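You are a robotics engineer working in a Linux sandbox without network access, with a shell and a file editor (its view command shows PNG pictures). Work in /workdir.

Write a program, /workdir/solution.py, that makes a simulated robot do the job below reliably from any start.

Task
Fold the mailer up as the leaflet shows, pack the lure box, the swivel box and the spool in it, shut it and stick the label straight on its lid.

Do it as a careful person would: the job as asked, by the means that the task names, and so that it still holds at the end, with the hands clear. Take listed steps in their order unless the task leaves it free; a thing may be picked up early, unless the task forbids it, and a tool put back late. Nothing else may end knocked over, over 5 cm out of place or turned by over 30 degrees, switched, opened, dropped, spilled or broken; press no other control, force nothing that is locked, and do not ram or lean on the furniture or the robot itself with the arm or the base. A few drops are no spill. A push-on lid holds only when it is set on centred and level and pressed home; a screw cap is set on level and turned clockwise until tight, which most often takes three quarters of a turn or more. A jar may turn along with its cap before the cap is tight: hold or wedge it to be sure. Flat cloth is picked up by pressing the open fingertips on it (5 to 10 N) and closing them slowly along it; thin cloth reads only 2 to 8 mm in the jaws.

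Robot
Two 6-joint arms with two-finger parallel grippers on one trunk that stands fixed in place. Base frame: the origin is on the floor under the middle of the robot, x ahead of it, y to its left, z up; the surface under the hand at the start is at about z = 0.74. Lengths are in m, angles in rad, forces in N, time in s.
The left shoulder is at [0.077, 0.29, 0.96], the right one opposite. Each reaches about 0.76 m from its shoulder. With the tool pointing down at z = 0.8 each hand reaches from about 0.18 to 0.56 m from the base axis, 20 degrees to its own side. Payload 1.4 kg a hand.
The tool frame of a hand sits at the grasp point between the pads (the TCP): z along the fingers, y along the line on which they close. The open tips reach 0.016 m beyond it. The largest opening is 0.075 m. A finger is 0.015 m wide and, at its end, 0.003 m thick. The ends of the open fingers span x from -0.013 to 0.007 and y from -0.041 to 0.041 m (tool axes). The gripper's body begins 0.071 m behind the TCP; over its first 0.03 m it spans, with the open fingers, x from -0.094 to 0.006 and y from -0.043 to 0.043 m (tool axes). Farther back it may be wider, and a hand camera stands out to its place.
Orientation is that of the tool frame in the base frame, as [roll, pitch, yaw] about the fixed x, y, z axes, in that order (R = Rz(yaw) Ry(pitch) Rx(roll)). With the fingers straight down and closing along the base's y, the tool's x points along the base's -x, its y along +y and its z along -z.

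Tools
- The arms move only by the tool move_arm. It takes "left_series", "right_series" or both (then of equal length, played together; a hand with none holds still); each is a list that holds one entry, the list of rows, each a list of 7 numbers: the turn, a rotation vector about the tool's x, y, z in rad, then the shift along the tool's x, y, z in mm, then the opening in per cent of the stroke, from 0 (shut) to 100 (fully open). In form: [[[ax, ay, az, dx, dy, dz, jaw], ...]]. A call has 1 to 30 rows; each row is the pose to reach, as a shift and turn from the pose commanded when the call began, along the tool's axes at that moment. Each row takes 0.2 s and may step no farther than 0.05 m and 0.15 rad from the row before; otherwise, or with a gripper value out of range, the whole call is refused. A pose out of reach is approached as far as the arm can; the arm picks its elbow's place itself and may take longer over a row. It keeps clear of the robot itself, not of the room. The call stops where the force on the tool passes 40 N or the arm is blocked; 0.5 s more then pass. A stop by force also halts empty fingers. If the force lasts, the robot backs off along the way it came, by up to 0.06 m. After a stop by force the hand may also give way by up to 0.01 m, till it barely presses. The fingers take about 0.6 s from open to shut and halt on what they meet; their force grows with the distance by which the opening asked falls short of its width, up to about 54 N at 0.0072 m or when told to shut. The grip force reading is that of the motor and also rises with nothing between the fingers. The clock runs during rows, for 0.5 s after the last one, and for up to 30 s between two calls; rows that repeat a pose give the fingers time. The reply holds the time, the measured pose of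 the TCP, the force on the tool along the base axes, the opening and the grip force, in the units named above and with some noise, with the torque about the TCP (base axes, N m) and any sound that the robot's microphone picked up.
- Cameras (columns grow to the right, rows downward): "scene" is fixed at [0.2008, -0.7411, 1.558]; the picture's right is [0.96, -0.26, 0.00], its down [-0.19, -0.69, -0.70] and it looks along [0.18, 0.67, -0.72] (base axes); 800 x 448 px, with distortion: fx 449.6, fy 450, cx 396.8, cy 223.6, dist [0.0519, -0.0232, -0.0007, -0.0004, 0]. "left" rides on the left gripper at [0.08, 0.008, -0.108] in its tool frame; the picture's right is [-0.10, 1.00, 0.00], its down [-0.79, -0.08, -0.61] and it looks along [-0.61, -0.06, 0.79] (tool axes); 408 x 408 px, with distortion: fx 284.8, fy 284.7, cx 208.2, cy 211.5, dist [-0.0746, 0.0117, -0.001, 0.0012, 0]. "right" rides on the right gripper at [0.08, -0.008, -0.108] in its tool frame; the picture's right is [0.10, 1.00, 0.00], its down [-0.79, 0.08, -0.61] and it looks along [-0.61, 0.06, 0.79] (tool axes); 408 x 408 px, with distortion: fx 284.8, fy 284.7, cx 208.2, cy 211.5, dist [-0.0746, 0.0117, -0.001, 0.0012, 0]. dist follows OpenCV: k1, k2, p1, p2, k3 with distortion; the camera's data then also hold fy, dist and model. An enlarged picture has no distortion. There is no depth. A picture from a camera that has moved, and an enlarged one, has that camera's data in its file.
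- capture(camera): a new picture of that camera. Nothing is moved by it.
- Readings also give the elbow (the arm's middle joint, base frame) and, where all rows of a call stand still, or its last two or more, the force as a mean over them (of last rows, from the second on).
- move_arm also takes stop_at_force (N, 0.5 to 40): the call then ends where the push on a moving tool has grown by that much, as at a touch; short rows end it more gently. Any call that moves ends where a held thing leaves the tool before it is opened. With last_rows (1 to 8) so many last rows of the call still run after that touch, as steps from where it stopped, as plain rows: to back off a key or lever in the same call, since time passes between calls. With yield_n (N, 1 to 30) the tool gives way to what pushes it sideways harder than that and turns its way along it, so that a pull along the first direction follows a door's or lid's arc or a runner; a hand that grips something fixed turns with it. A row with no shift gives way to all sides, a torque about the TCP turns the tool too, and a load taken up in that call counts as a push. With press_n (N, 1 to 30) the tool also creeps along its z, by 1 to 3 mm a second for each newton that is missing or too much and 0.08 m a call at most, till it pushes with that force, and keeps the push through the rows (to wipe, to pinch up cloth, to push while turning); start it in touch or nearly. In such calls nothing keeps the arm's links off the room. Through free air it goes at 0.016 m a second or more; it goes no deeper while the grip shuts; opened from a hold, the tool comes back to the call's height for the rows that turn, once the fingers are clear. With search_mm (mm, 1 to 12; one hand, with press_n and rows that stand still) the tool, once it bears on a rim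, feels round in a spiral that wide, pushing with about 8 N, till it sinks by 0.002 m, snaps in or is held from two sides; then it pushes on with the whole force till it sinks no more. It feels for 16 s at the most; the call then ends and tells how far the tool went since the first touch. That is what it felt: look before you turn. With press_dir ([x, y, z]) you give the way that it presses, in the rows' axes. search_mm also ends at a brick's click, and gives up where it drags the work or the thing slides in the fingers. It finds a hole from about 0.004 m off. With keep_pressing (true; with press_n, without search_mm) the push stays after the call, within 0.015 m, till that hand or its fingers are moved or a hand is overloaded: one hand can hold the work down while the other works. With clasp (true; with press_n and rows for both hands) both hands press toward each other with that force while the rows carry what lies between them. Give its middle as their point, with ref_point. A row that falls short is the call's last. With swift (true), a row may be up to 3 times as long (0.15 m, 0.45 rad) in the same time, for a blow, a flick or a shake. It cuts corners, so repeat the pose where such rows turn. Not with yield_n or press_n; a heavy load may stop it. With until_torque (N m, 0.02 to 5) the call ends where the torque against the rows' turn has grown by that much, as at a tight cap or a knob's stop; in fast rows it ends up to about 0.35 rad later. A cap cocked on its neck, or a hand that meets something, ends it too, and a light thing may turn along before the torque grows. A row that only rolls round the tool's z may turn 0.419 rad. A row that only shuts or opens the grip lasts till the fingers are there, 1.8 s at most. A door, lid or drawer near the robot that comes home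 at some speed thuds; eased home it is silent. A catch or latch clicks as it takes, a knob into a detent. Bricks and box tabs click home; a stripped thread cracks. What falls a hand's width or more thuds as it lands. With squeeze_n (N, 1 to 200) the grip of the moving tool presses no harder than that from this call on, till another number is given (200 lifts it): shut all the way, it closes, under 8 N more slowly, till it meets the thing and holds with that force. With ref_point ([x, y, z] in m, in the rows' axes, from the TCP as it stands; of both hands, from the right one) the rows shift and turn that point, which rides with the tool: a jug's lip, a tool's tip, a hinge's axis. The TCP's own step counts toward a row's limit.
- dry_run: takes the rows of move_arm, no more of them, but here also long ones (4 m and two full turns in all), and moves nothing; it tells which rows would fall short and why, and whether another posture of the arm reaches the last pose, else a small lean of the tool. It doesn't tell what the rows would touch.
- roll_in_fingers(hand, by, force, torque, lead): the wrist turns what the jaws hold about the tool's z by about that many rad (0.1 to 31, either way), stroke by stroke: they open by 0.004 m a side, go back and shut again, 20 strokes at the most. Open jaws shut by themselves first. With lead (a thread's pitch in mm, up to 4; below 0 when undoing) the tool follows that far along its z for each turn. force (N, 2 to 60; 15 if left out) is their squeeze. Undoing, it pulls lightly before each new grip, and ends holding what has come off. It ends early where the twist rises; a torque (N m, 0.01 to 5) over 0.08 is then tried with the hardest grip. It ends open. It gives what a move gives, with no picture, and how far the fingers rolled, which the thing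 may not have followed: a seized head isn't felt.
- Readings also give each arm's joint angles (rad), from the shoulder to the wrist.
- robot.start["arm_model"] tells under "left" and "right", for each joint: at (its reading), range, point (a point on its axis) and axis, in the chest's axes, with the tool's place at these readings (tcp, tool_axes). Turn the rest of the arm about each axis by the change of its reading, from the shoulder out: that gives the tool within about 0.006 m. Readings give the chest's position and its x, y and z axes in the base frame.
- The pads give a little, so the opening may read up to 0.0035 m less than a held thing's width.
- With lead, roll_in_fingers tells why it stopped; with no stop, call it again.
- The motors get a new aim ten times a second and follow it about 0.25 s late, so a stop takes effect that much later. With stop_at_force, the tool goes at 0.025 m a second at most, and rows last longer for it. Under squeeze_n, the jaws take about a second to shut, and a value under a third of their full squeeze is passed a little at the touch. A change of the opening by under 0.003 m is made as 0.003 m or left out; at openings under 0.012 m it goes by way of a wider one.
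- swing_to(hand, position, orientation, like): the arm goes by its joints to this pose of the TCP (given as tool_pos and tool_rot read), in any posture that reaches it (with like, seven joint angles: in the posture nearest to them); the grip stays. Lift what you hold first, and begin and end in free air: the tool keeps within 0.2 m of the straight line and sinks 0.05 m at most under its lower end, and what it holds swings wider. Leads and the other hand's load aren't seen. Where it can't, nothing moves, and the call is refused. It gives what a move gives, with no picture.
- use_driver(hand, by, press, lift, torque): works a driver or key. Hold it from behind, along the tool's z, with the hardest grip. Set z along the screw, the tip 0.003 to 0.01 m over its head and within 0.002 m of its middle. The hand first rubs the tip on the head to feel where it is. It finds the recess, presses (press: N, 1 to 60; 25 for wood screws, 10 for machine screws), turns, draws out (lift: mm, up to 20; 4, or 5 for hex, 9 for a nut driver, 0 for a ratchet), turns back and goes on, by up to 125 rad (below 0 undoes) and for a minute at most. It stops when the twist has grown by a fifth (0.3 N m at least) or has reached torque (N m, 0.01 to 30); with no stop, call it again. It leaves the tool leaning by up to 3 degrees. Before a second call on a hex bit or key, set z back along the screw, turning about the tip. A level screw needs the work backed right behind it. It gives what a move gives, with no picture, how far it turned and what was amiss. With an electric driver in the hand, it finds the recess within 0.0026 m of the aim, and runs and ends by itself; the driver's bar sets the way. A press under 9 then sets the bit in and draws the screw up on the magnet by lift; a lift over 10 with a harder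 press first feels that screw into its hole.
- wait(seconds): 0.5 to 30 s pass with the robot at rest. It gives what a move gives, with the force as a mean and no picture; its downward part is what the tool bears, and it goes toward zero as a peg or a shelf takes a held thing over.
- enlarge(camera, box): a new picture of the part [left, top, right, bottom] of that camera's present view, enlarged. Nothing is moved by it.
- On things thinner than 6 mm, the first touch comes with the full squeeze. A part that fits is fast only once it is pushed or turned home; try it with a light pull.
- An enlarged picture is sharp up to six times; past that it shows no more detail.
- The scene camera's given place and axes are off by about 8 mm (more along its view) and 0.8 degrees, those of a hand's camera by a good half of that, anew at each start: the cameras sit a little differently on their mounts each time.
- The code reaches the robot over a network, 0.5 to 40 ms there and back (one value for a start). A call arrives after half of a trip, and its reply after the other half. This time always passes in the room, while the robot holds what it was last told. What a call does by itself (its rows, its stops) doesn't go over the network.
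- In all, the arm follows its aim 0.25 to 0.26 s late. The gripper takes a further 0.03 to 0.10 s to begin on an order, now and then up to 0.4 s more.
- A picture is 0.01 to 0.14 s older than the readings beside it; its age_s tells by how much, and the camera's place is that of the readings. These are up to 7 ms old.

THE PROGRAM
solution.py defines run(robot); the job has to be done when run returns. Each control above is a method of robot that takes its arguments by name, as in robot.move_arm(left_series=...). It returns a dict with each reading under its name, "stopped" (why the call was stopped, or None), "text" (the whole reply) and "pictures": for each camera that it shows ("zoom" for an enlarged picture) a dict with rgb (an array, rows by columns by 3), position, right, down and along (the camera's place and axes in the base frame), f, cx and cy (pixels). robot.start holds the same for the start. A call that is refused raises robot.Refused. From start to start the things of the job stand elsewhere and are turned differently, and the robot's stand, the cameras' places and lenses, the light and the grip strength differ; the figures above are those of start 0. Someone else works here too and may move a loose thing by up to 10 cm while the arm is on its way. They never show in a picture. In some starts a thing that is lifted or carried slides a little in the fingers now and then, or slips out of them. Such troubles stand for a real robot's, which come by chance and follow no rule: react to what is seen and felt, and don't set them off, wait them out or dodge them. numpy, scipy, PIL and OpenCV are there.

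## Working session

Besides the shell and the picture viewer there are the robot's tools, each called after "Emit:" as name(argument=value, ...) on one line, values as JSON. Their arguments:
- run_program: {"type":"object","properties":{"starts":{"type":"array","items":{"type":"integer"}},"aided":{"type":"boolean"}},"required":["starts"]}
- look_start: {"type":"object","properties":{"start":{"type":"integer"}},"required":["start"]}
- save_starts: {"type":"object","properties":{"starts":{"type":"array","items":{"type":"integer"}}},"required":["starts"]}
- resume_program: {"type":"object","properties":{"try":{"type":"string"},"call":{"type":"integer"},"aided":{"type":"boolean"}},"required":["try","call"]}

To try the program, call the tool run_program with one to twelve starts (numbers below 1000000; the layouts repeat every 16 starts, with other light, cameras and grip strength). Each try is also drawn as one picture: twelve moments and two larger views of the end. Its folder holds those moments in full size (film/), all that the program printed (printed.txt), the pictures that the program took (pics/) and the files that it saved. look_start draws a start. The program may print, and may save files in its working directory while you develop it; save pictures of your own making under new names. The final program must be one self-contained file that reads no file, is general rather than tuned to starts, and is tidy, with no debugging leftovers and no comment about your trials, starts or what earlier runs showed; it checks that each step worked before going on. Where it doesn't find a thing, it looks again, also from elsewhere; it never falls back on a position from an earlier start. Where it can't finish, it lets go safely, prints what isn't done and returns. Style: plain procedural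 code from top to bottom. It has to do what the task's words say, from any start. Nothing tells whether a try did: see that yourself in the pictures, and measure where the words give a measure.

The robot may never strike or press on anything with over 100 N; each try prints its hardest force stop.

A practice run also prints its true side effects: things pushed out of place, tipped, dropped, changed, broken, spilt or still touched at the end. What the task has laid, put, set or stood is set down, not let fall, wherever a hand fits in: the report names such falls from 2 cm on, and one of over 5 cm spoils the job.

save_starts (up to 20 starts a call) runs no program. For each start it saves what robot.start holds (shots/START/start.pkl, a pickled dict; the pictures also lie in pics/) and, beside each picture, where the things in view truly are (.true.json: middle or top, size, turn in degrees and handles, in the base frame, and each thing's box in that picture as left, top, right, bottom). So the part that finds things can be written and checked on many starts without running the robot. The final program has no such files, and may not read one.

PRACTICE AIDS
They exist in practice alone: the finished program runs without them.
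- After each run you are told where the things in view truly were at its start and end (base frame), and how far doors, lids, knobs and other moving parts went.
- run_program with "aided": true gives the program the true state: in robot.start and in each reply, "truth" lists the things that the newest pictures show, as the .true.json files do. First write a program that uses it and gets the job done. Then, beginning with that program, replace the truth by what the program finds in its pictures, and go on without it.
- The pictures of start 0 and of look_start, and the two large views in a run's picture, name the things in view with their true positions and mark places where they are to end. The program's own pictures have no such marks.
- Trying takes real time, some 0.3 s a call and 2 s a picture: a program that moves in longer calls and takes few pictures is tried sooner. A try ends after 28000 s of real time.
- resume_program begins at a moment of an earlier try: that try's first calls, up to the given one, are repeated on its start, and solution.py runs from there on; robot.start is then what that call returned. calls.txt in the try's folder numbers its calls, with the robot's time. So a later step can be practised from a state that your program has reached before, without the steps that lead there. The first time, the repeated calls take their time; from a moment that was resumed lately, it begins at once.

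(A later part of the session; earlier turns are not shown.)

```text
truly, at the start (base frame, m): mailer middle [0.428, -0.165, 0.741], turned -49.0 degrees; lure box middle [0.413, 0.133, 0.748], turned -22.0 degrees; mailer inside top [0.431, -0.163, 0.743], turned -49.0 degrees; swivel box middle [0.598, 0.122, 0.748], turned 15.0 degrees; spool middle [0.527, 0.292, 0.748], turned 44.0 degrees; label middle [0.396, -0.541, 0.815], turned -66.0 degrees; mailer front wall middle [0.365, -0.22, 0.741], turned to -0.0 degrees (shut 90.0, open 0.0); mailer right front ear middle [0.438, -0.303, 0.741], turned to -0.0 degrees (shut 90.0, open 0.0); mailer left inner wall middle [0.293, -0.007, 0.741], turned to 0.0 degrees (shut 90.0, open 0.0); mailer left front ear middle [0.294, -0.135, 0.741], turned to -0.0 degrees (shut 90.0, open 0.0); mailer right outer wall middle [0.513, -0.264, 0.741], turned to -0.0 degrees (shut 90.0, open 0.0); mailer left wall top middle [0.318, -0.036, 0.741], turned to 0.0 degrees (shut 90.0, open 0.0); mailer left outer wall middle [0.344, -0.066, 0.741], turned to -0.0 degrees (shut 90.0, open 0.0); mailer right wall top middle [0.539, -0.294, 0.741], turned to 0.0 degrees (shut 90.0, open 0.0); mailer back wall middle [0.492, -0.11, 0.741], turned to -0.0 degrees (shut 90.0, open 0.0); mailer left back ear middle [0.419, -0.027, 0.741], turned to 0.0 degrees (shut 90.0, open 0.0)
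truly, at the end (base frame, m): label middle [0.474, -0.046, 0.815], turned -66.0 degrees; label feeder middle [0.441, -0.52, 0.777], turned -66.0 degrees; mailer left wall top middle [0.433, 0.05, 0.815], turned to 80.2 degrees (shut 90.0, open 0.0); mailer right front ear middle [0.478, -0.126, 0.777], turned to 89.4 degrees (shut 90.0, open 0.0); mailer right wall top middle [0.503, -0.116, 0.815], turned to 90.2 degrees (shut 90.0, open 0.0); mailer left outer wall middle [0.432, 0.053, 0.778], turned to 89.7 degrees (shut 90.0, open 0.0); mailer left inner wall middle [0.435, 0.047, 0.78], turned to 99.1 degrees (shut 90.0, open 0.0); mailer left lid wing middle [0.439, 0.044, 0.786], turned to 89.2 degrees (shut 90.0, open 0.0); mailer front wall middle [0.424, -0.052, 0.778], turned to 89.3 degrees (shut 90.0, open 0.0); mailer right outer wall middle [0.505, -0.119, 0.778], turned to 89.6 degrees (shut 90.0, open 0.0); mailer right inner wall middle [0.502, -0.113, 0.779], turned to 89.2 degrees (shut 90.0, open 0.0); mailer tuck flap middle [0.427, -0.05, 0.777], turned to 88.1 degrees (shut 90.0, open 0.0); mailer right lid wing middle [0.503, -0.106, 0.786], turned to 92.1 degrees (shut 90.0, open 0.0); mailer lid middle [0.468, -0.033, 0.812], turned to 91.5 degrees (shut 90.0, open 0.0)
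truly, parts that move: mailer front wall turns from 90 (shut) to 0 (open) degrees: -0 at the start, -0.3 to 91 on the way, 89.3 at the end; mailer right front ear turns from 90 (shut) to 0 (open) degrees: -0 at the start, -0 to 166.1 on the way, 89.4 at the end; mailer left inner wall turns from 90 (shut) to 0 (open) degrees: 0 at the start, 0 to 111.1 on the way, 99.1 at the end; mailer left front ear turns from 90 (shut) to 0 (open) degrees: -0 at the start, -0 to 167.6 on the way, 89.4 at the end; mailer right outer wall turns from 90 (shut) to 0 (open) degrees: -0 at the start, -0 to 90.3 on the way, 89.6 at the end; mailer left wall top turns from 90 (shut) to 0 (open) degrees: 0 at the start, 0 to 91.7 on the way, 80.2 at the end; mailer left outer wall turns from 90 (shut) to 0 (open) degrees: -0 at the start, -0 to 90 on the way, 89.7 at the end; mailer right wall top turns from 90 (shut) to 0 (open) degrees: 0 at the start, 0 to 91.7 on the way, 90.2 at the end

start 118: the program ran to its end; ended at 359 s after 186 calls; force stops 1, the hardest at 40 N; side effects: none; picture: runs/088_start118/film.png
truly, at the start (base frame, m): mailer middle [0.448, -0.03, 0.741], turned -126.0 degrees; lure box middle [0.419, 0.305, 0.748], turned 179.0 degrees; mailer inside top [0.451, -0.032, 0.743], turned -126.0 degrees; swivel box middle [0.424, 0.408, 0.748], turned 73.0 degrees; spool middle [0.461, 0.22, 0.748], turned 60.0 degrees; label middle [0.357, -0.345, 0.815], turned -123.0 degrees; label feeder middle [0.399, -0.372, 0.777], turned -123.0 degrees; mailer left front ear middle [0.446, 0.108, 0.741], turned to -0.0 degrees (shut 90.0, open 0.0); mailer front wall middle [0.38, 0.019, 0.741], turned to -0.0 degrees (shut 90.0, open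 0.0); mailer left outer wall middle [0.524, 0.076, 0.741], turned to -0.0 degrees (shut 90.0, open 0.0); mailer left wall top middle [0.547, 0.108, 0.741], turned to 0.0 degrees (shut 90.0, open 0.0); mailer left inner wall middle [0.57, 0.139, 0.741], turned to 0.0 degrees (shut 90.0, open 0.0); mailer right inner wall middle [0.325, -0.199, 0.741], turned to 0.0 degrees (shut 90.0, open 0.0); mailer right front ear middle [0.316, -0.071, 0.741], turned to -0.0 degrees (shut 90.0, open 0.0); mailer right lid wing middle [0.518, -0.214, 0.741], turned to 0.0 degrees (shut 90.0, open 0.0); mailer right wall top middle [0.348, -0.167, 0.741], turned to 0.0 degrees (shut 90.0, open 0.0)
truly, at the end (base frame, m): mailer middle [0.483, 0.062, 0.763], turned -95.0 degrees; lure box middle [0.351, 0.483, 0.748], turned -150.0 degrees; mailer inside top [0.487, 0.062, 0.763], turned -95.0 degrees; swivel box middle [0.424, 0.408, 0.748], turned 73.0 degrees; spool middle [0.533, 0.412, 0.748], turned 132.0 degrees; label middle [0.357, -0.345, 0.815], turned -123.0 degrees; label feeder middle [0.399, -0.372, 0.777], turned -123.0 degrees; mailer left front ear middle [0.457, 0.154, 0.824], turned to 90.5 degrees (shut 90.0, open 0.0); mailer left inner wall middle [0.5, 0.271, 0.764], turned to 0.0 degrees (shut 90.0, open 0.0); mailer right inner wall middle [0.467, -0.146, 0.764], turned to -0.1 degrees (shut 90.0, open 0.0); mailer left wall top middle [0.496, 0.232, 0.763], turned to 0.1 degrees (shut 90.0, open 0.0); mailer left outer wall middle [0.493, 0.192, 0.763], turned to 0.1 degrees (shut 90.0, open 0.0); mailer front wall middle [0.43, 0.067, 0.819], turned to 45.9 degrees (shut 90.0, open 0.0); mailer right wall top middle [0.47, -0.107, 0.764], turned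 to -0.0 degrees (shut 90.0, open 0.0); mailer right front ear middle [0.443, -0.025, 0.824], turned to 89.0 degrees (shut 90.0, open 0.0); mailer right outer wall middle [0.473, -0.067, 0.763], turned to 0.3 degrees (shut 90.0, open 0.0)
truly, parts that move: mailer left front ear turns from 90 (shut) to 0 (open) degrees: -0 at the start, -0 to 166.4 on the way, 90.5 at the end; mailer front wall turns from 90 (shut) to 0 (open) degrees: -0 at the start, -0.2 to 81.3 on the way, 45.9 at the end; mailer left outer wall turns from 90 (shut) to 0 (open) degrees: -0 at the start, -0 to 0.8 on the way, 0.1 at the end; mailer left wall top turns from 90 (shut) to 0 (open) degrees: 0 at the start, 0 to 0.1 on the way, 0.1 at the end; mailer left inner wall turns from 90 (shut) to 0 (open) degrees: 0 at the start, 0 to 0.1 on the way, 0 at the end; mailer right inner wall turns from 90 (shut) to 0 (open) degrees: 0 at the start, -0.1 to 0 on the way, -0.1 at the end; mailer right front ear turns from 90 (shut) to 0 (open) degrees: -0 at the start, -0 to 167.9 on the way, 89 at the end; mailer right lid wing turns from 90 (shut) to 0 (open) degrees: 0 at the start, 0 to 0.4 on the way, 0.4 at the end
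Gave up: an ear does not stay folded. Not done: fold the mailer up; pack the lure box, the swivel box and the spool; fold the lid's wings; bend the tuck flap; shut the lid; stick the label on; see that the lid is still shut.

start 119: the program ran to its end; ended at 939 s after 450 calls; force stops 1, the hardest at 40 N; side effects: none; picture: runs/088_start119/film.png
truly, at the start (base frame, m): mailer middle [0.538, -0.045, 0.741], turned 93.0 degrees; lure box middle [0.337, 0.262, 0.748], turned 108.0 degrees; mailer inside top [0.534, -0.045, 0.743], turned 93.0 degrees; swivel box middle [0.433, 0.248, 0.748], turned -110.0 degrees; spool middle [0.616, 0.317, 0.748], turned 53.0 degrees; label middle [0.435, -0.435, 0.815], turned -57.0 degrees; mailer tuck flap middle [0.293, -0.057, 0.741], turned to -0.0 degrees (shut 90.0, open 0.0); mailer left lid wing middle [0.378, -0.161, 0.741], turned to 0.0 degrees (shut 90.0, open 0.0); mailer lid middle [0.371, -0.053, 0.741], turned to -0.0 degrees (shut 90.0, open 0.0); mailer left back ear middle [0.46, -0.16, 0.741], turned to 0.0 degrees (shut 90.0, open 0.0); mailer back wall middle [0.453, -0.049, 0.741], turned to -0.0 degrees (shut 90.0, open 0.0); mailer right lid wing middle [0.368, 0.055, 0.741], turned to 0.0 degrees (shut 90.0, open 0.0); mailer right back ear middle [0.45, 0.062, 0.741], turned to 0.0 degrees (shut 90.0, open 0.0); mailer left outer wall middle [0.544, -0.175, 0.741], turned to -0.0 degrees (shut 90.0, open 0.0); mailer left wall top middle [0.546, -0.215, 0.741], turned to 0.0 degrees (shut 90.0, open 0.0); mailer left inner wall middle [0.547, -0.253, 0.741], turned to 0.0 degrees (shut 90.0, open 0.0)
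truly, at the end (base frame, m): label middle [0.472, -0.014, 0.815], turned -58.0 degrees; label feeder middle [0.476, -0.407, 0.777], turned -58.0 degrees; mailer left wall top middle [0.416, 0.075, 0.815], turned to 79.8 degrees (shut 90.0, open 0.0); mailer left outer wall middle [0.414, 0.078, 0.778], turned to 89.7 degrees (shut 90.0, open 0.0); mailer left lid wing middle [0.422, 0.07, 0.787], turned to 89.4 degrees (shut 90.0, open 0.0); mailer left inner wall middle [0.417, 0.072, 0.78], turned to 99.5 degrees (shut 90.0, open 0.0); mailer right front ear middle [0.487, -0.093, 0.777], turned to 89.4 degrees (shut 90.0, open 0.0); mailer right wall top middle [0.51, -0.079, 0.815], turned to 89.9 degrees (shut 90.0, open 0.0); mailer front wall middle [0.422, -0.027, 0.778], turned to 89.3 degrees (shut 90.0, open 0.0); mailer tuck flap middle [0.424, -0.025, 0.779], turned to 89.1 degrees (shut 90.0, open 0.0); mailer right outer wall middle [0.512, -0.081, 0.778], turned to 89.6 degrees (shut 90.0, open 0.0); mailer right lid wing middle [0.507, -0.07, 0.787], turned to 90.9 degrees (shut 90.0, open 0.0); mailer right inner wall middle [0.508, -0.075, 0.779], turned to 89.5 degrees (shut 90.0, open 0.0); mailer lid middle [0.463, -0.002, 0.813], turned to 90.5 degrees (shut 90.0, open 0.0); mailer back wall middle [0.503, 0.023, 0.778], turned to 91.0 degrees (shut 90.0, open 0.0)
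truly, parts that move: mailer tuck flap turns from 90 (shut) to 0 (open) degrees: -0 at the start, -1.5 to 135.7 on the way, 89.1 at the end; mailer left lid wing turns from 90 (shut) to 0 (open) degrees: 0 at the start, 0 to 163.3 on the way, 89.4 at the end; mailer lid turns from 90 (shut) to 0 (open) degrees: -0 at the start, -1.9 to 91.5 on the way, 90.5 at the end; mailer left back ear turns from 90 (shut) to 0 (open) degrees: 0 at the start, -0.5 to 127.3 on the way, 89.4 at the end; mailer back wall turns from 90 (shut) to 0 (open) degrees: -0 at the start, -0 to 91.1 on the way, 91 at the end; mailer right lid wing turns from 90 (shut) to 0 (open) degrees: 0 at the start, 0 to 164.6 on the way, 90.9 at the end; mailer right back ear turns from 90 (shut) to 0 (open) degrees: 0 at the start, -1.3 to 121.1 on the way, 89.4 at the end; mailer left outer wall turns from 90 (shut) to 0 (open) degrees: -0 at the start, -0 to 90 on the way, 89.7 at the end
```

```bash
cd /workdir; ls; ls runs | tail -20; wc -l src/*.py; cat src/50_moves.py src/52_look.py
```

```text
dev
old
pics
runs
shots
solution.py
src
src_071
src_072
src_074
src_075
src_084
src_088
start0
v
084_start40
084_start42
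084_start43
084_start44
084_start46
085_start46
086_start46
087_start46
088_start108
088_start109
088_start110
088_start111
088_start112
088_start113
088_start114
088_start115
088_start116
088_start117
088_start118
088_start119
  328 src/10_arm.py
  169 src/20_cam.py
  164 src/30_blank.py
   94 src/35_things.py
   37 src/40_model.py
   74 src/45_plan.py
   94 src/50_moves.py
   88 src/52_look.py
  108 src/54_items.py
  160 src/56_slide.py
  339 src/60_fold.py
   77 src/65_pack.py
  164 src/70_shut.py
  165 src/75_label.py
   37 src/80_main.py
 2098 total


# ---------------------------------------------------------------- moves in the mailer's frame (mm, degrees, N)
# A move is written for the right hand on the mailer's right side, and mirrored for the left hand.

EX, EY = np.array([1.0, 0, 0]), np.array([0, 1.0, 0])


def mirror(h, v):
    return np.asarray(v, float) * [-SIDE[h], 1, 1]


def at(h, p, heading, lean, roll=0, tilt=0, finger=0):
    """Like pointing(); tilt leans the fingers on to the left of the heading.
    The point that comes to p lies `finger` mm from the middle, along the line on which they close."""
    s = -SIDE[h]
    heading, lean, tilt, roll = np.radians([90 + s * (heading - 90), lean, s * tilt, s * roll])
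    R = turn(2, heading) @ turn(1, -lean) @ turn(0, tilt) @ turn(2, roll) @ np.diag([-1.0, 1, -1])
    return S['box'] @ frame(mirror(h, p) / 1000, R) @ frame([0, -s * finger / 1000, 0])


def on(name, angles, T):
    """A pose on the flat blank, carried along with a panel as that is folded."""
    return S['box'] @ panel(name, angles) @ inv(S['box']) @ T


def along(h, force):
    return mirror(h, force) @ S['box'][:3, :3].T


def miss(h):
    """How far the fingertips are from their aim."""
    return mirror(h, 1000 * (hand(h)[:3, 3] - S['aim'][h][:3, 3]) @ S['box'][:3, :3])


def raised(T, mm):
    return shifted(T, UP * mm / 1000)


def backed(T, mm):
    return T @ frame([0, 0, -mm / 1000])


def ramp(t, *knots):
    """Straight lines through the knots (t, value, value, ...)."""
    knots = np.array(knots, float)
    return np.squeeze([np.interp(t, knots[:, 0], column) for column in knots[:, 1:].T])


def swing(hinge, out, angle, radius, off=0, inward=UP):
    """A point of a flap that lies along `out` when flat: `radius` from its hinge, `off` to its inner side."""
    c, s = np.cos(np.radians(angle)), np.sin(np.radians(angle))
    return np.asarray(hinge) + (radius * c - off * s) * out + (radius * s + off * c) * inward


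def need(done, what='a move was cut short'):
    if not done:
        raise Failed(what)


def go(h, *stops, **options):
    need(move(h, *stops, **options))


def follow(h, poses, forces=None, jaw=None, rest=1, **options):
    need(play({h: list(poses) + [poses[-1]] * rest}, None if jaw is None else {h: jaw},
              None if forces is None else {h: along(h, forces)}, **options))


def travel(h, *stops, jaw=None):
    """Go through free air, from stop to stop."""
    follow(h, [T for A, B in zip((S['aim'][h],) + stops, stops) for T in arc(h, A, B)], jaw=jaw, rest=0)


def aside(h):
    """Out of the other hand's way, above the mailer's flaps."""
    x, y = S['box'][:2, 3]
    return pointing([x - 0.07, y + 0.26 * SIDE[h], 0.9], -12 * SIDE[h], 5)


def hold(h, T, force=18):
    """Come down with shut fingers and keep pressing."""
    go(h, raised(T, 25), raised(T, 13), raised(T, 8), raised(T, 4), T, jaw=0)
    need(any(move(h, T, push=-share * force * UP, rest=2) for share in (1, 0.8, 0.6)))


def let_go(h, mm=30):
    go(h, S['aim'][h], push=np.zeros(3), rest=1)
    go(h, raised(S['aim'][h], mm))


def stand_aside(h):
    let_go(h, 45)
    travel(h, aside(h))


# ---------------------------------------------------------------- looking

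def view(h, target, headings, leans, distance, up=0.3):
    """A picture of the target, from the first of these directions (degrees) that the arm reaches with ease."""
    poses = [view_pose(h, target, heading, lean, 0, distance, up) for heading in headings for lean in leans]
    T = max(poses, key=lambda T: min(reach(h, T), clearance(hand_points(T)).min(), 0.025))
    play({h: arc(h, S['aim'][h], T) + [T]}, {h: 100}, {h: np.zeros(3)})
    S['picture'] = picture(h)
    return S['picture']


def bearing(h, p):
    """The direction (degrees) and the distance in which a point lies from the arm's foot."""
    away = np.asarray(p)[:2] - [0.06, 0.3 * SIDE[h]]
    return np.degrees(np.arctan2(away[1], away[0])), np.linalg.norm(away)


def seek(h, name, z=TABLE, near=None):
    """Find a thing: first near a pose, then all over this hand's half of the table."""
    if near is not None:
        heading, distance = bearing(h, near[:3, 3])
        for swing_by, away in ((0, 0.27), (-25, 0.36)):
            pic = view(h, near[:3, 3], heading + SIDE[h] * (swing_by + np.array([0, -25, -50])),
                       ramp(distance, (0.45, 0), (0.65, 25)) + np.array([0, 12, -12, 24]), away)
            T = find_best([pic], name, z)
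            if T is not None:
                return T
    T = find_best(survey(h), name, z)
    for x, y in product((0.16, 0.32), (0.5, 0.32, 0.14)):
        if T is None:
            p = [S['front edge'] + x, y * SIDE[h], z]
            T = find_best([view(h, p, bearing(h, p)[0] + np.array([0, 20, -20]), (5, 18, 30), 0.36)], name, z)
    need(T is not None, f'the {name} was not found')
    return T


def mailer_solids(M, angles):
    """The panels in the room. While the mailer is tipped up, it lies on its back wall."""
    base = M @ inv(panel('back', angles)) if S['tipped'] else M
    return [put(base @ panel(name, angles), corners) for name, corners in SLABS.items()]


def fit_mailer(pic, free, doubt, guesses):
    """Set the mailer's place and the free crease angles from a picture, beginning with the best of the guesses.
    False if the picture doesn't match."""
    card = card_in(pic)
    evidence = (2 * card - 1) * (pic['hidden'] == 0)
    spread = np.r_[0.01 * doubt, 0.01 * doubt, 0.05 * doubt, [20] * len(free)]

    def state(v, guess):
        return S['box'] @ flat(*v[:3], 0), {**S['angles'], **guess, **dict(zip(free, v[3:]))}

    def climb(guess):
        v = start = np.r_[0, 0, 0, [{**S['angles'], **guess}.get(name, 0) for name in free]]
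        best = -np.inf
        for scale in (2, 1, 1, 1, 0.5, 0.5, 0.5, 0.25, 0.25, 0.12, 0.12):
            for step in np.vstack([0 * spread, np.diag(spread), -np.diag(spread)]) * scale:
                inside = shade(pic, mailer_solids(*state(v + step, guess))) > 0
                score = evidence[inside].sum() - 15 * np.sum(((v + step - start) / spread) ** 2)
                if score > best:
                    v, best = v + step, score
        return best, v, guess

    _, v, guess = max(map(climb, guesses), key=lambda found: found[0])
    v, share = fit_shape(pic, card, lambda v: mailer_solids(*state(v, guess)), v, spread, (7, 4, 3))
    report_fit(pic, (*free, *(k for k in guess if k not in free)), state(v, guess), share)
    if share > 0.65:
        S['box'], S['angles'] = state(v, guess)
    return share > 0.65


def look(h, *free, doubt=1, guesses=({},), offset=0):
    """Look at the mailer from this hand's side, and measure its place and these crease angles."""
    corners = np.vstack(mailer_solids(S['box'], S['angles']))
    target = (corners.min(0) + corners.max(0)) / 2 + offset
    lean = ramp(target[2] - TABLE, (0.05, 15), (0.11, 35))
    for turned in ((160, 145, 130), (125, 110, 140), (185, 170, 155)):
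        headings = (np.degrees(yaw_of(S['box'])) + 90 if S['angles'] else 0) - SIDE[h] * (np.array(turned) - 90)
        pic = view(h, target, headings, (lean, lean + 10, lean - 12), 0.42)
        if fit_mailer(pic, free, doubt, guesses):
            return [S['angles'][name] for name in free]
        moved = None if S['angles'] else find_blank([pic], np.radians(np.arange(0, 360, 5)))
        if moved is not None:
            S['box'], target = moved, put(moved, [0, 0.08, 0])
        doubt += 1.5
    raise Failed('the mailer does not look as it should')
```

```bash
cd /workdir; cat src/10_arm.py src/65_pack.py src/80_main.py
```

```text
import re
from itertools import product

import cv2
import numpy as np
from scipy.optimize import least_squares
from scipy.spatial.transform import Rotation as Rot

TABLE = 0.74
HANDS = ('left', 'right')
SIDE = {'left': 1, 'right': -1}
OTHER = {'left': 'right', 'right': 'left'}
UP = np.array([0, 0, 1.0])

S = {}      # what the program knows so far: readings, calibration, places


class Failed(Exception):
    """A step did not work and cannot be put right."""


# ---------------------------------------------------------------- poses

def unit(v):
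    return np.asarray(v, float) / np.linalg.norm(v)


def turn(axis, angle):
    """Rotation matrix about x, y or z (0, 1, 2); angle in rad."""
    c, s = np.cos(angle), np.sin(angle)
    i, j = (axis + 1) % 3, (axis + 2) % 3
    R = np.eye(3)
    R[i, i], R[i, j], R[j, i], R[j, j] = c, -s, s, c
    return R


def frame(p=(0, 0, 0), R=np.eye(3)):
    T = np.eye(4)
    T[:3, :3], T[:3, 3] = R, p
    return T


def small(v):
    """The pose of a rotation vector followed by a shift."""
    return frame(v[3:6], cv2.Rodrigues(np.array(v[:3], float))[0])


def flat(x, y, yaw, z=TABLE):
    return frame([x, y, z], turn(2, yaw))


def inv(T):
    return frame(-T[:3, :3].T @ T[:3, 3], T[:3, :3].T)


def put(T, X):
    return np.asarray(X) @ T[:3, :3].T + T[:3, 3]


def shifted(T, d):
    return frame(T[:3, 3] + d, T[:3, :3])


def rotvec(R):
    return Rot.from_matrix(R[:3, :3]).as_rotvec()


def yaw_of(T):
    return np.arctan2(T[1, 0], T[0, 0])


def wrap(a, period=2 * np.pi):
    return (a + period / 2) % period - period / 2


# ---------------------------------------------------------------- arms
# A hand's pose is that of its fingertips' middle, with the tool's axes.

TO_TIP = frame([0, 0, 0.016])
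WRIST_TO_TIP = np.array([0.044, 0, 0.1823])
TOOL_AT_ZERO = np.array([[0, 0, 1.0], [0, 1, 0], [-1, 0, 0]])
LIMITS = np.array([[-2.5, 2.5], [-1.536, 2.059], [0.45, 3.054], [-1.536, 1.536], [0.035, 3.107], [-2.059, 2.059]])
PLAY = np.radians(0.1)
STIFFNESS = np.array([80, 80, 80, 12, 12, 12.0])     # N m per rad
MOST_GIVE = 0.122       # an arm that stays much farther behind its order counts as blocked
# The corners of the open gripper and of its camera.
HULL = np.array([[x, s * y, z] for s in (-1, 1) for x, y, z in [
    (0.006, 0.041, 0), (-0.006, 0.041, 0), (0.008, 0.06, -0.086), (-0.097, 0.06, -0.076),
    (-0.1, 0.045, -0.126), (0.1, 0.025, -0.116), (0.1, 0.025, -0.146)]])


def forward(h, q):
    s = SIDE[h]
    R = turn(2, -s * q[0])
    p = np.array([0.06, 0.3 * s, 0.96]) + R @ [0.02, 0, 0]
    for angle, link in ((q[1], [0, 0, 0.264]), (q[2] - np.pi / 2, [0.245, 0, 0.06]), (q[3], [0.074, 0, 0])):
        R = R @ turn(1, angle)
        p = p + R @ link
    R = R @ turn(2, s * (q[4] - np.pi / 2)) @ turn(0, -s * q[5]) @ TOOL_AT_ZERO
    return frame(p + R @ WRIST_TO_TIP, R)


def joints_for(h, T):
    """The joint angles for a pose; beyond its reach the elbow comes out stretched."""
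    s = SIDE[h]
    w = T[:3, 3] - T[:3, :3] @ WRIST_TO_TIP - [0.06, 0.3 * s, 0.96]
    swing = np.arctan2(w[1], w[0])
    M = turn(2, -swing) @ T[:3, :3] @ TOOL_AT_ZERO.T
    pitch = wrap(np.arctan2(-M[2, 0], M[0, 0]) - np.pi / 2) + np.pi / 2
    x, z = np.hypot(w[0], w[1]) - 0.02 - 0.074 * np.cos(pitch), w[2] + 0.074 * np.sin(pitch)
    upper, fore = 0.264, np.hypot(0.245, 0.06)
    bend = np.arccos(np.clip((x * x + z * z - upper ** 2 - fore ** 2) / (2 * upper * fore), -1, 1))
    shoulder = np.arctan2(x, z) - np.arctan2(fore * np.sin(bend), upper + fore * np.cos(bend))
    elbow = bend + np.arctan2(0.06, 0.245)
    return np.array([-s * swing, shoulder, elbow, pitch - shoulder - elbow + np.pi / 2,
                     np.pi / 2 + s * np.arcsin(np.clip(M[1, 0], -1, 1)), -s * np.arctan2(-M[1, 2], M[1, 1])])


def room(h, T):
    """How far (rad) the tightest joint is from its end at this pose."""
    q = joints_for(h, T) - S['offset'][h]
    return min((q - LIMITS[:, 0]).min(), (LIMITS[:, 1] - q).min())


def wrist_motor(h, T):
    """The middle of the motor that stands out from the wrist."""
    q = joints_for(h, T)
    return put(T, -WRIST_TO_TIP) + turn(2, -SIDE[h] * q[0]) @ turn(1, q[1:4].sum() - np.pi / 2) @ [0, 0, 0.07]


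def read_pose(h):
    r = S['reply']
    return frame(r[h + '_tool_pos'], Rot.from_euler('xyz', r[h + '_tool_rot']).as_matrix()) @ TO_TIP


def hand(h):
    """Where the hand truly is, by its calibrated readings."""
    return forward(h, joints_for(h, read_pose(h)) + S['offset'][h] - PLAY * S['way'][h])


def note(reply):
    for h in HANDS:
        moved = np.delete(np.array(reply[h + '_joint angles']) - S['reply'][h + '_joint angles'], 2)
        S['way'][h] = np.clip(S['way'][h] + moved / 0.004, -1, 1)
    S['reply'] = reply
    S['clicks'] += 'click' in reply['text']


def trailing(q, sense):
    """How far the joints' friction holds them behind their orders when they turn in these senses."""
    pitch = q[1] + q[2] + q[3] - np.pi / 2
    load = 8.85 * np.sin(q[1]) + 4.82 + 0.87 * np.cos(pitch)
    friction = [0.41, 0.38 + 0.1 * load, 0.89, 0.63 + 0.66 * abs(np.cos(pitch) * np.sin(q[4])),
                0.72 + 0.455 * abs(np.sin(pitch) * np.cos(q[4])), 0.65]
    return np.radians(sense * friction - [0, 0.02 * load, 0.12, 0.08, 0.06, 0])


def sag(h, q, force):
    """How far the joints give when the fingertips push with this force."""
    tip = forward(h, q)[:3, 3]
    levers = np.array([forward(h, q + 1e-4 * e)[:3, 3] - tip for e in np.eye(6)]) / 1e-4
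    give = levers @ force / STIFFNESS
    return give * MOST_GIVE / max(np.linalg.norm(give @ levers), MOST_GIVE)


def orders_for(h, poses, push):
    """The joint orders that take the hand through the poses. The push is one to end with, or one for each pose."""
    if push.ndim == 1:
        push = np.linspace(S['push'][h], push, len(poses) + 1)[1:]
    orders, last, give = [], joints_for(h, S['aim'][h]), sag(h, joints_for(h, S['aim'][h]), S['push'][h])
    for k, T in enumerate(poses):
        q, force = joints_for(h, T), push[min(k, len(push) - 1)]
        before, give = give, sag(h, q, force) if force.any() else np.zeros(6)
        S['sense'][h] = np.clip(S['sense'][h] + (q - last + give - before) / 0.002, -1, 1)
        orders.append(q - S['offset'][h] + trailing(q, S['sense'][h]) + give)
        last = q
    S['aim'][h], S['push'][h] = poses[-1], push[-1]
    return orders


def rows_needed(h, a, b):
    poses = [forward(h, a + (b - a) * k / 4) @ inv(TO_TIP) for k in range(5)]
    steps = [inv(A) @ B for A, B in zip(poses, poses[1:])]
    return int(4 * max(max(np.linalg.norm(D[:3, 3]) / 0.04, np.linalg.norm(rotvec(D)) / 0.135) for D in steps)) + 1


def row(T, opening):
    """The robot's row for a pose of the fingertips, given in the tool's frame."""
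    D = T @ inv(TO_TIP)
    return [*map(float, rotvec(D)), *map(float, 1000 * D[:3, 3]), float(opening)]


def send(stops, **options):
    """Send the hands through a list of joint orders with openings. If that ends early, returns what is left."""
    rows, last = [], S['order']
    for stop in stops:
        n = max(rows_needed(h, last[h], q) for h, (q, _) in stop.items())
        rows += [{h: (last[h] + (q - last[h]) * i / n, opening) for h, (q, opening) in stop.items()} for i in range(1, n + 1)]
        last = {h: q for h, (q, _) in stop.items()}
    for first in range(0, len(rows), 30):
        series, part = {}, rows[first:first + 30]
        for h in last:
            start = TO_TIP @ inv(forward(h, S['order'][h]))
            series[h + '_series'] = [[row(start @ forward(h, stop[h][0]), stop[h][1]) for stop in part]]
            S['order'][h] = part[-1][h][0]
        note(S['robot'].move_arm(**series, **options))
        if S['reply']['stopped']:
            number = re.search(r'row (\d+)', S['reply']['stopped'])
            return rows[first + (max(int(number[1]) - 2, 0) if number else 0):]
        number = re.search(r'out of reach.*?row (\d+)', S['reply']['text'])
        if number:
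            return rows[first + int(number[1]):]
    return None


def play(paths, jaw=None, push=None, **options):
    """Run the hands through their lists of poses, a pose a row. False if that was cut short.
    A hand's opening (per cent) and push are one for all poses or one for each."""
    count = max(len(p) for p in paths.values())
    jaws = {h: np.ravel((jaw or {}).get(h, S['jaw'][h])).tolist() for h in paths}
    S['jaw'].update({h: j[-1] for h, j in jaws.items()})
    orders = {h: orders_for(h, (list(p) + [p[-1]] * count)[:count], np.array((push or {}).get(h, S['push'][h]), float))
              for h, p in paths.items()}
    stops = [{h: (orders[h][k], jaws[h][min(k, len(jaws[h]) - 1)]) for h in paths} for k in range(count)]
    idle = {h: (S['order'][h], S['jaw'][h]) for h in HANDS if h not in paths}
    jolts = 0
    for attempt in range(8):
        stops = send(stops, **options)
        if stops is None:
            return True
        cause, short = S['reply']['stopped'] or '', re.search(r'short by ([\d.]+) m and ([\d.]+) rad', S['reply']['text'])
        for h in HANDS:     # an early end takes both hands' orders back
            sync(h)
        if idle:
            send([idle] * 2)
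        # A row that is nearly reached, a jolt, or card that brushed past open fingers is no reason to give up.
        if not cause and short and float(short[1]) < 0.03 and float(short[2]) < 0.15:
            if not stops:
                return True
            stops = stops[min(attempt, 2, len(stops) - 1):]
        elif 'force' in cause and jolts < 2:
            jolts += 1
        elif 'left the tool' not in cause or not all(j for h, (_, j) in {**idle, **stops[0]}.items() if h + ' hand' in cause):
            break
    for h in paths:
        S['aim'][h], S['sense'][h], S['push'][h] = hand(h), np.zeros(6), np.zeros(3)
    return False


def reachable(paths):
    """Whether the robot finds that the hands can go through their lists of poses, clear of its own body."""
    series = {}
    for h, poses in paths.items():
        start = TO_TIP @ inv(forward(h, S['order'][h]))
        series[h + '_series'] = [[row(start @ forward(h, joints_for(h, T) - S['offset'][h]), S['jaw'][h]) for T in poses]]
    try:
        return 'short' not in S['robot'].dry_run(**series)['text']
    except S['robot'].Refused:
        return False


def sync(h):
    """Make the hand's order, and our record of it, the place where it is."""
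    T = read_pose(h) @ inv(TO_TIP)
    try:
        note(S['robot'].swing_to(hand=h, position=T[:3, 3].tolist(), like=list(S['reply'][h + '_joint angles']),
                                 orientation=Rot.from_matrix(T[:3, :3]).as_euler('xyz').tolist()))
    except S['robot'].Refused:
        pass
    S['order'][h] = joints_for(h, T @ TO_TIP)


def line(A, B, step=0.02, swing=0.09):
    """Poses on the straight way from A (left out) to B."""
    v, d = rotvec(inv(A) @ B), B[:3, 3] - A[:3, 3]
    n = int(max(1, np.ceil(np.linalg.norm(d) / step), np.ceil(np.linalg.norm(v) / swing)))
    return [frame(A[:3, 3] + d * k / n, A[:3, :3] @ cv2.Rodrigues(v * k / n)[0]) for k in range(1, n + 1)]


def lines(A, stops, step=0.02, swing=0.09):
    return [T for a, b in zip([A] + list(stops), stops) for T in line(a, b, step, swing)]


def arc(h, A, B):
    """Poses on the way from A (left out) to B along which the joints turn evenly."""
    a, b = joints_for(h, A), joints_for(h, B)
    coarse = [forward(h, a + (b - a) * k / 8) for k in range(9)]
    n = 8 * max(max(np.linalg.norm(P[:3, 3] - Q[:3, 3]) / 0.024, np.linalg.norm(rotvec(inv(P) @ Q)) / 0.11)
                for P, Q in zip(coarse, coarse[1:]))
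    n = int(max(n, np.abs(b - a).max() / 0.11)) + 1
    return [forward(h, a + (b - a) * k / n) for k in range(1, n + 1)]


def move(h, *stops, step=0.02, jaw=None, push=None, rest=0, **options):
    """Move one hand in straight lines through the stops."""
    path = lines(S['aim'][h], stops, step)
    return play({h: path + path[-1:] * rest}, None if jaw is None else {h: jaw},
                None if push is None else {h: push}, **options)


def grip(h, jaw, **options):
    """Set the opening (per cent) and return the width that is reached."""
    play({h: [S['aim'][h]] * 5}, {h: jaw}, **options)
    return S['reply'][h + '_grip_width']


def begin(robot):
    S.update(robot=robot, reply=robot.start, clicks=0)
    for key in ('offset', 'way', 'sense'):
        S[key] = {h: np.zeros(6) for h in HANDS}
    S['push'] = {h: np.zeros(3) for h in HANDS}
    S['aim'] = {h: read_pose(h) for h in HANDS}
    S['order'] = {h: joints_for(h, read_pose(h)) for h in HANDS}
    S['jaw'] = {h: 100 for h in HANDS}
    S['mount'] = {h: MOUNT[h] for h in HANDS}
    S.update(grey={}, held={}, pinch={h: DEEP for h in HANDS}, angles={}, place={}, tipped=False)


def pointing(p, heading, lean, roll=0):
    """A hand at p, leaning its fingers by `lean` degrees from straight down toward `heading`.
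    At roll 0 the fingers' straight edges and the camera are on the side it leans away from."""
    heading, lean, roll = np.radians([heading, lean, roll])
    return frame(p, turn(2, heading) @ turn(1, -lean) @ turn(2, roll) @ np.diag([-1.0, 1, -1]))


def parked(h):
    return pointing([0.25, 0.33 * SIDE[h], 0.95], 9 * SIDE[h], 0)



# ---------------------------------------------------------------- packing

def packing_pose(name):
    """The two small items lie side by side on the floor, the lure box on top of them."""
    if name == 'lure box':
        return at('left', [0, 5, 24], 180, PACK_LEAN[name], 0, -10)
    return at('left', [31 if name == 'swivel box' else -28, 6, 11], 90, PACK_LEAN[name])


def gate_for(name):
    """Beside the mailer, in front of the lid's wing and higher than the side wall."""
    T = packing_pose(name)
    return shifted(T, along('left', [0.25, -0.02, TABLE + 0.12 - T[2, 3]]))


def packing_poses():
    return [('left', T, 60) for name in ITEMS for gate in [gate_for(name)]
            for T in (packing_pose(name), raised(gate, -65), shifted(gate, along('left', -0.25 * EX)))]


def packing_cost(M):
    """How tight it gets between the wrist's motor and the upright lid with the mailer at M."""
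    motors = [wrist_motor('left', M @ inv(S['box']) @ packing_pose(name)) for name in ITEMS]
    return tightness(0.01 - put(inv(M), motors)[:, 1])


def is_packed(name):
    heading = np.degrees(yaw_of(S['box']))
    pic = view('left', put(S['box'], [0, -0.01, 0.02]), heading + np.array([15, 30, 45]), (10, 18, 26), 0.37, 0.55)
    inside = shade(pic, [put(S['box'], block((-80, 80), (-42, 42), (10, 35)))])
    area = np.sum((colour_of(pic, name) > 0.5) & (inside > 0))
    print('  packed', name, area)
    return area > 80


def carry_in(name):
    """Carry the item low, in front of the lid and its wings, over the side wall and down. Failing that, put it back."""
    h, goal, gate, taken = 'left', packing_pose(name), gate_for(name), S['aim']['left']
    lifted, low, over = raised(taken, 45), raised(gate, -65), shifted(gate, along(h, -0.25 * EX))
    wide = [shifted(low, along(h, [x, y, 0])) for x, y in ((0, 0), (0.01, 0.07), (0.03, 0.13), (0.06, 0.1))]
    if move(h, lifted):
        via = max(wide, key=lambda via: min(way_room(h, via, low), 0.02))
        way = (arc(h, lifted, via) + arc(h, via, low) + lines(low, [low, low, gate, over] + [raised(goal, 80)] * 3)
               + lines(raised(goal, 80), [raised(goal, 16)] * 2, 0.009) + lines(raised(goal, 16), [goal, goal], 0.004))
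        play({h: way})
        print('  set down', name, miss(h))
        here = hand(h)[:3, 3]
        if np.linalg.norm(here - goal[:3, 3]) < 0.02:
            release(name)
            go(h, raised(goal, 75), over, step=0.015)
            go(h, gate)
            return
        play({h: way[np.argmin([np.linalg.norm(T[:3, 3] - here) for T in way])::-1] + [lifted]})
    if 1000 * S['reply']['left_grip_width'] > SIZES[name][1] - 8:
        move(h, raised(taken, -5), step=0.008, rest=1)
        grip(h, opening_for(name), squeeze_n=200)
    go(h, raised(taken, 60), jaw=opening_for(name), squeeze_n=200)


def pack(name):
    look('left', doubt=1.5)
    S['place']['open mailer'] = S['box']
    for _ in range(7):
        margin, yaw, figures = choose_grasp(name)
        if margin < 0.005 or figures[1:] != (0, 0) or abs(figures[0] - PACK_LEAN[name]) > 12:
            set_aside(name, distances_from([put(S['box'], block((-200, 200), (-200, 100), (0,)))]))
        else:
            S['place'][name] = S['place'][name] @ flat(0, 0, yaw, 0)
            if pick(name, figures) is not None:
                carry_in(name)
                if is_packed(name):
                    del S['place'][name], S['place']['open mailer']
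                    return
        S['place'][name] = seek('left', name, near=S['place'][name])
    raise Failed(f'the {name} could not be packed')


# ---------------------------------------------------------------- the job

def pack_items():
    for name in ITEMS:
        pack(name)
    travel('left', aside('left'))


def retire():
    """Stop pressing, open the fingers, and draw both hands back."""
    for h in HANDS:
        move(h, S['aim'][h], push=np.zeros(3), rest=1)
    for h in HANDS:
        grip(h, max(S['jaw'][h], 45), squeeze_n=200)
        if S['aim'][h][2, 3] < TABLE + 0.15:
            move(h, raised(backed(S['aim'][h], 55), 30))
        play({h: arc(h, S['aim'][h], parked(h))})


def run(robot):
    steps = [('find the things and make room', lambda: make_ready(calibrate())), ('fold the mailer up', fold_up),
             ('pack the lure box, the swivel box and the spool', pack_items), ("fold the lid's wings", fold_wings),
             ('bend the tuck flap', prebend_tuck), ('shut the lid', shut_lid), ('stick the label on', stick_label),
             ('see that the lid is still shut', shut_lid)]
    begin(robot)
    for done, (name, step) in enumerate(steps):
        try:
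            step()
        except (Failed, robot.Refused) as cause:
            print(f'Gave up: {cause}. Not done: ' + '; '.join(name for name, _ in steps[done:]) + '.')
            break
    try:
        retire()
    except robot.Refused as cause:
        print(f'The hands could not be drawn back: {cause}')
```

```bash
cd /workdir; for k in 112 113 118; do echo == $k; cat runs/088_start$k/printed.txt; ls runs/088_start$k; ls runs/088_start$k/pics | tail -12; done; tail -25 runs/088_start112/calls.txt | cut -c1-300
```

```text
== 112
Gave up: the mailer does not look as it should. Not done: pack the lure box, the swivel box and the spool; fold the lid's wings; bend the tuck flap; shut the lid; stick the label on; see that the lid is still shut.
calls.txt
film
film.png
pics
printed.txt
solution.py
224_right.json
224_right.png
240_right.json
240_right.png
248_right.json
248_right.png
258_left.json
258_left.png
260_left.json
260_left.png
262_left.json
262_left.png
== 113
Gave up: a move was cut short. Not done: pack the lure box, the swivel box and the spool; fold the lid's wings; bend the tuck flap; shut the lid; stick the label on; see that the lid is still shut.
calls.txt
film
film.png
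pics
printed.txt
solution.py
300_left.json
300_left.png
302_left.json
302_left.png
304_left.json
304_left.png
306_left.json
306_left.png
317_left.json
317_left.png
319_left.json
319_left.png
== 118
Gave up: an ear does not stay folded. Not done: fold the mailer up; pack the lure box, the swivel box and the spool; fold the lid's wings; bend the tuck flap; shut the lid; stick the label on; see that the lid is still shut.
calls.txt
film
film.png
pics
printed.txt
solution.py
151_right.json
151_right.png
166_right.json
166_right.png
177_left.json
177_left.png
192_left.json
192_left.png
206_left.json
206_left.png
215_left.json
215_left.png
204 414.3 s move_arm
205 421.0 s move_arm
206 422.1 s move_arm
207 424.0 s move_arm
208 427.1 s move_arm
209 427.2 s capture
210 432.0 s move_arm
211 433.8 s move_arm
212 437.7 s move_arm
213 439.1 s move_arm
214 441.4 s move_arm
215 443.3 s move_arm
216 446.1 s move_arm
217 448.6 s move_arm
218 448.6 s capture
219 450.8 s move_arm
220 450.8 s capture
221 454.4 s move_arm
222 454.4 s capture
223 455.5 s move_arm
224 456.4 s move_arm
225 458.0 s move_arm
226 461.3 s move_arm
227 462.8 s move_arm
228 463.5 s move_arm
```

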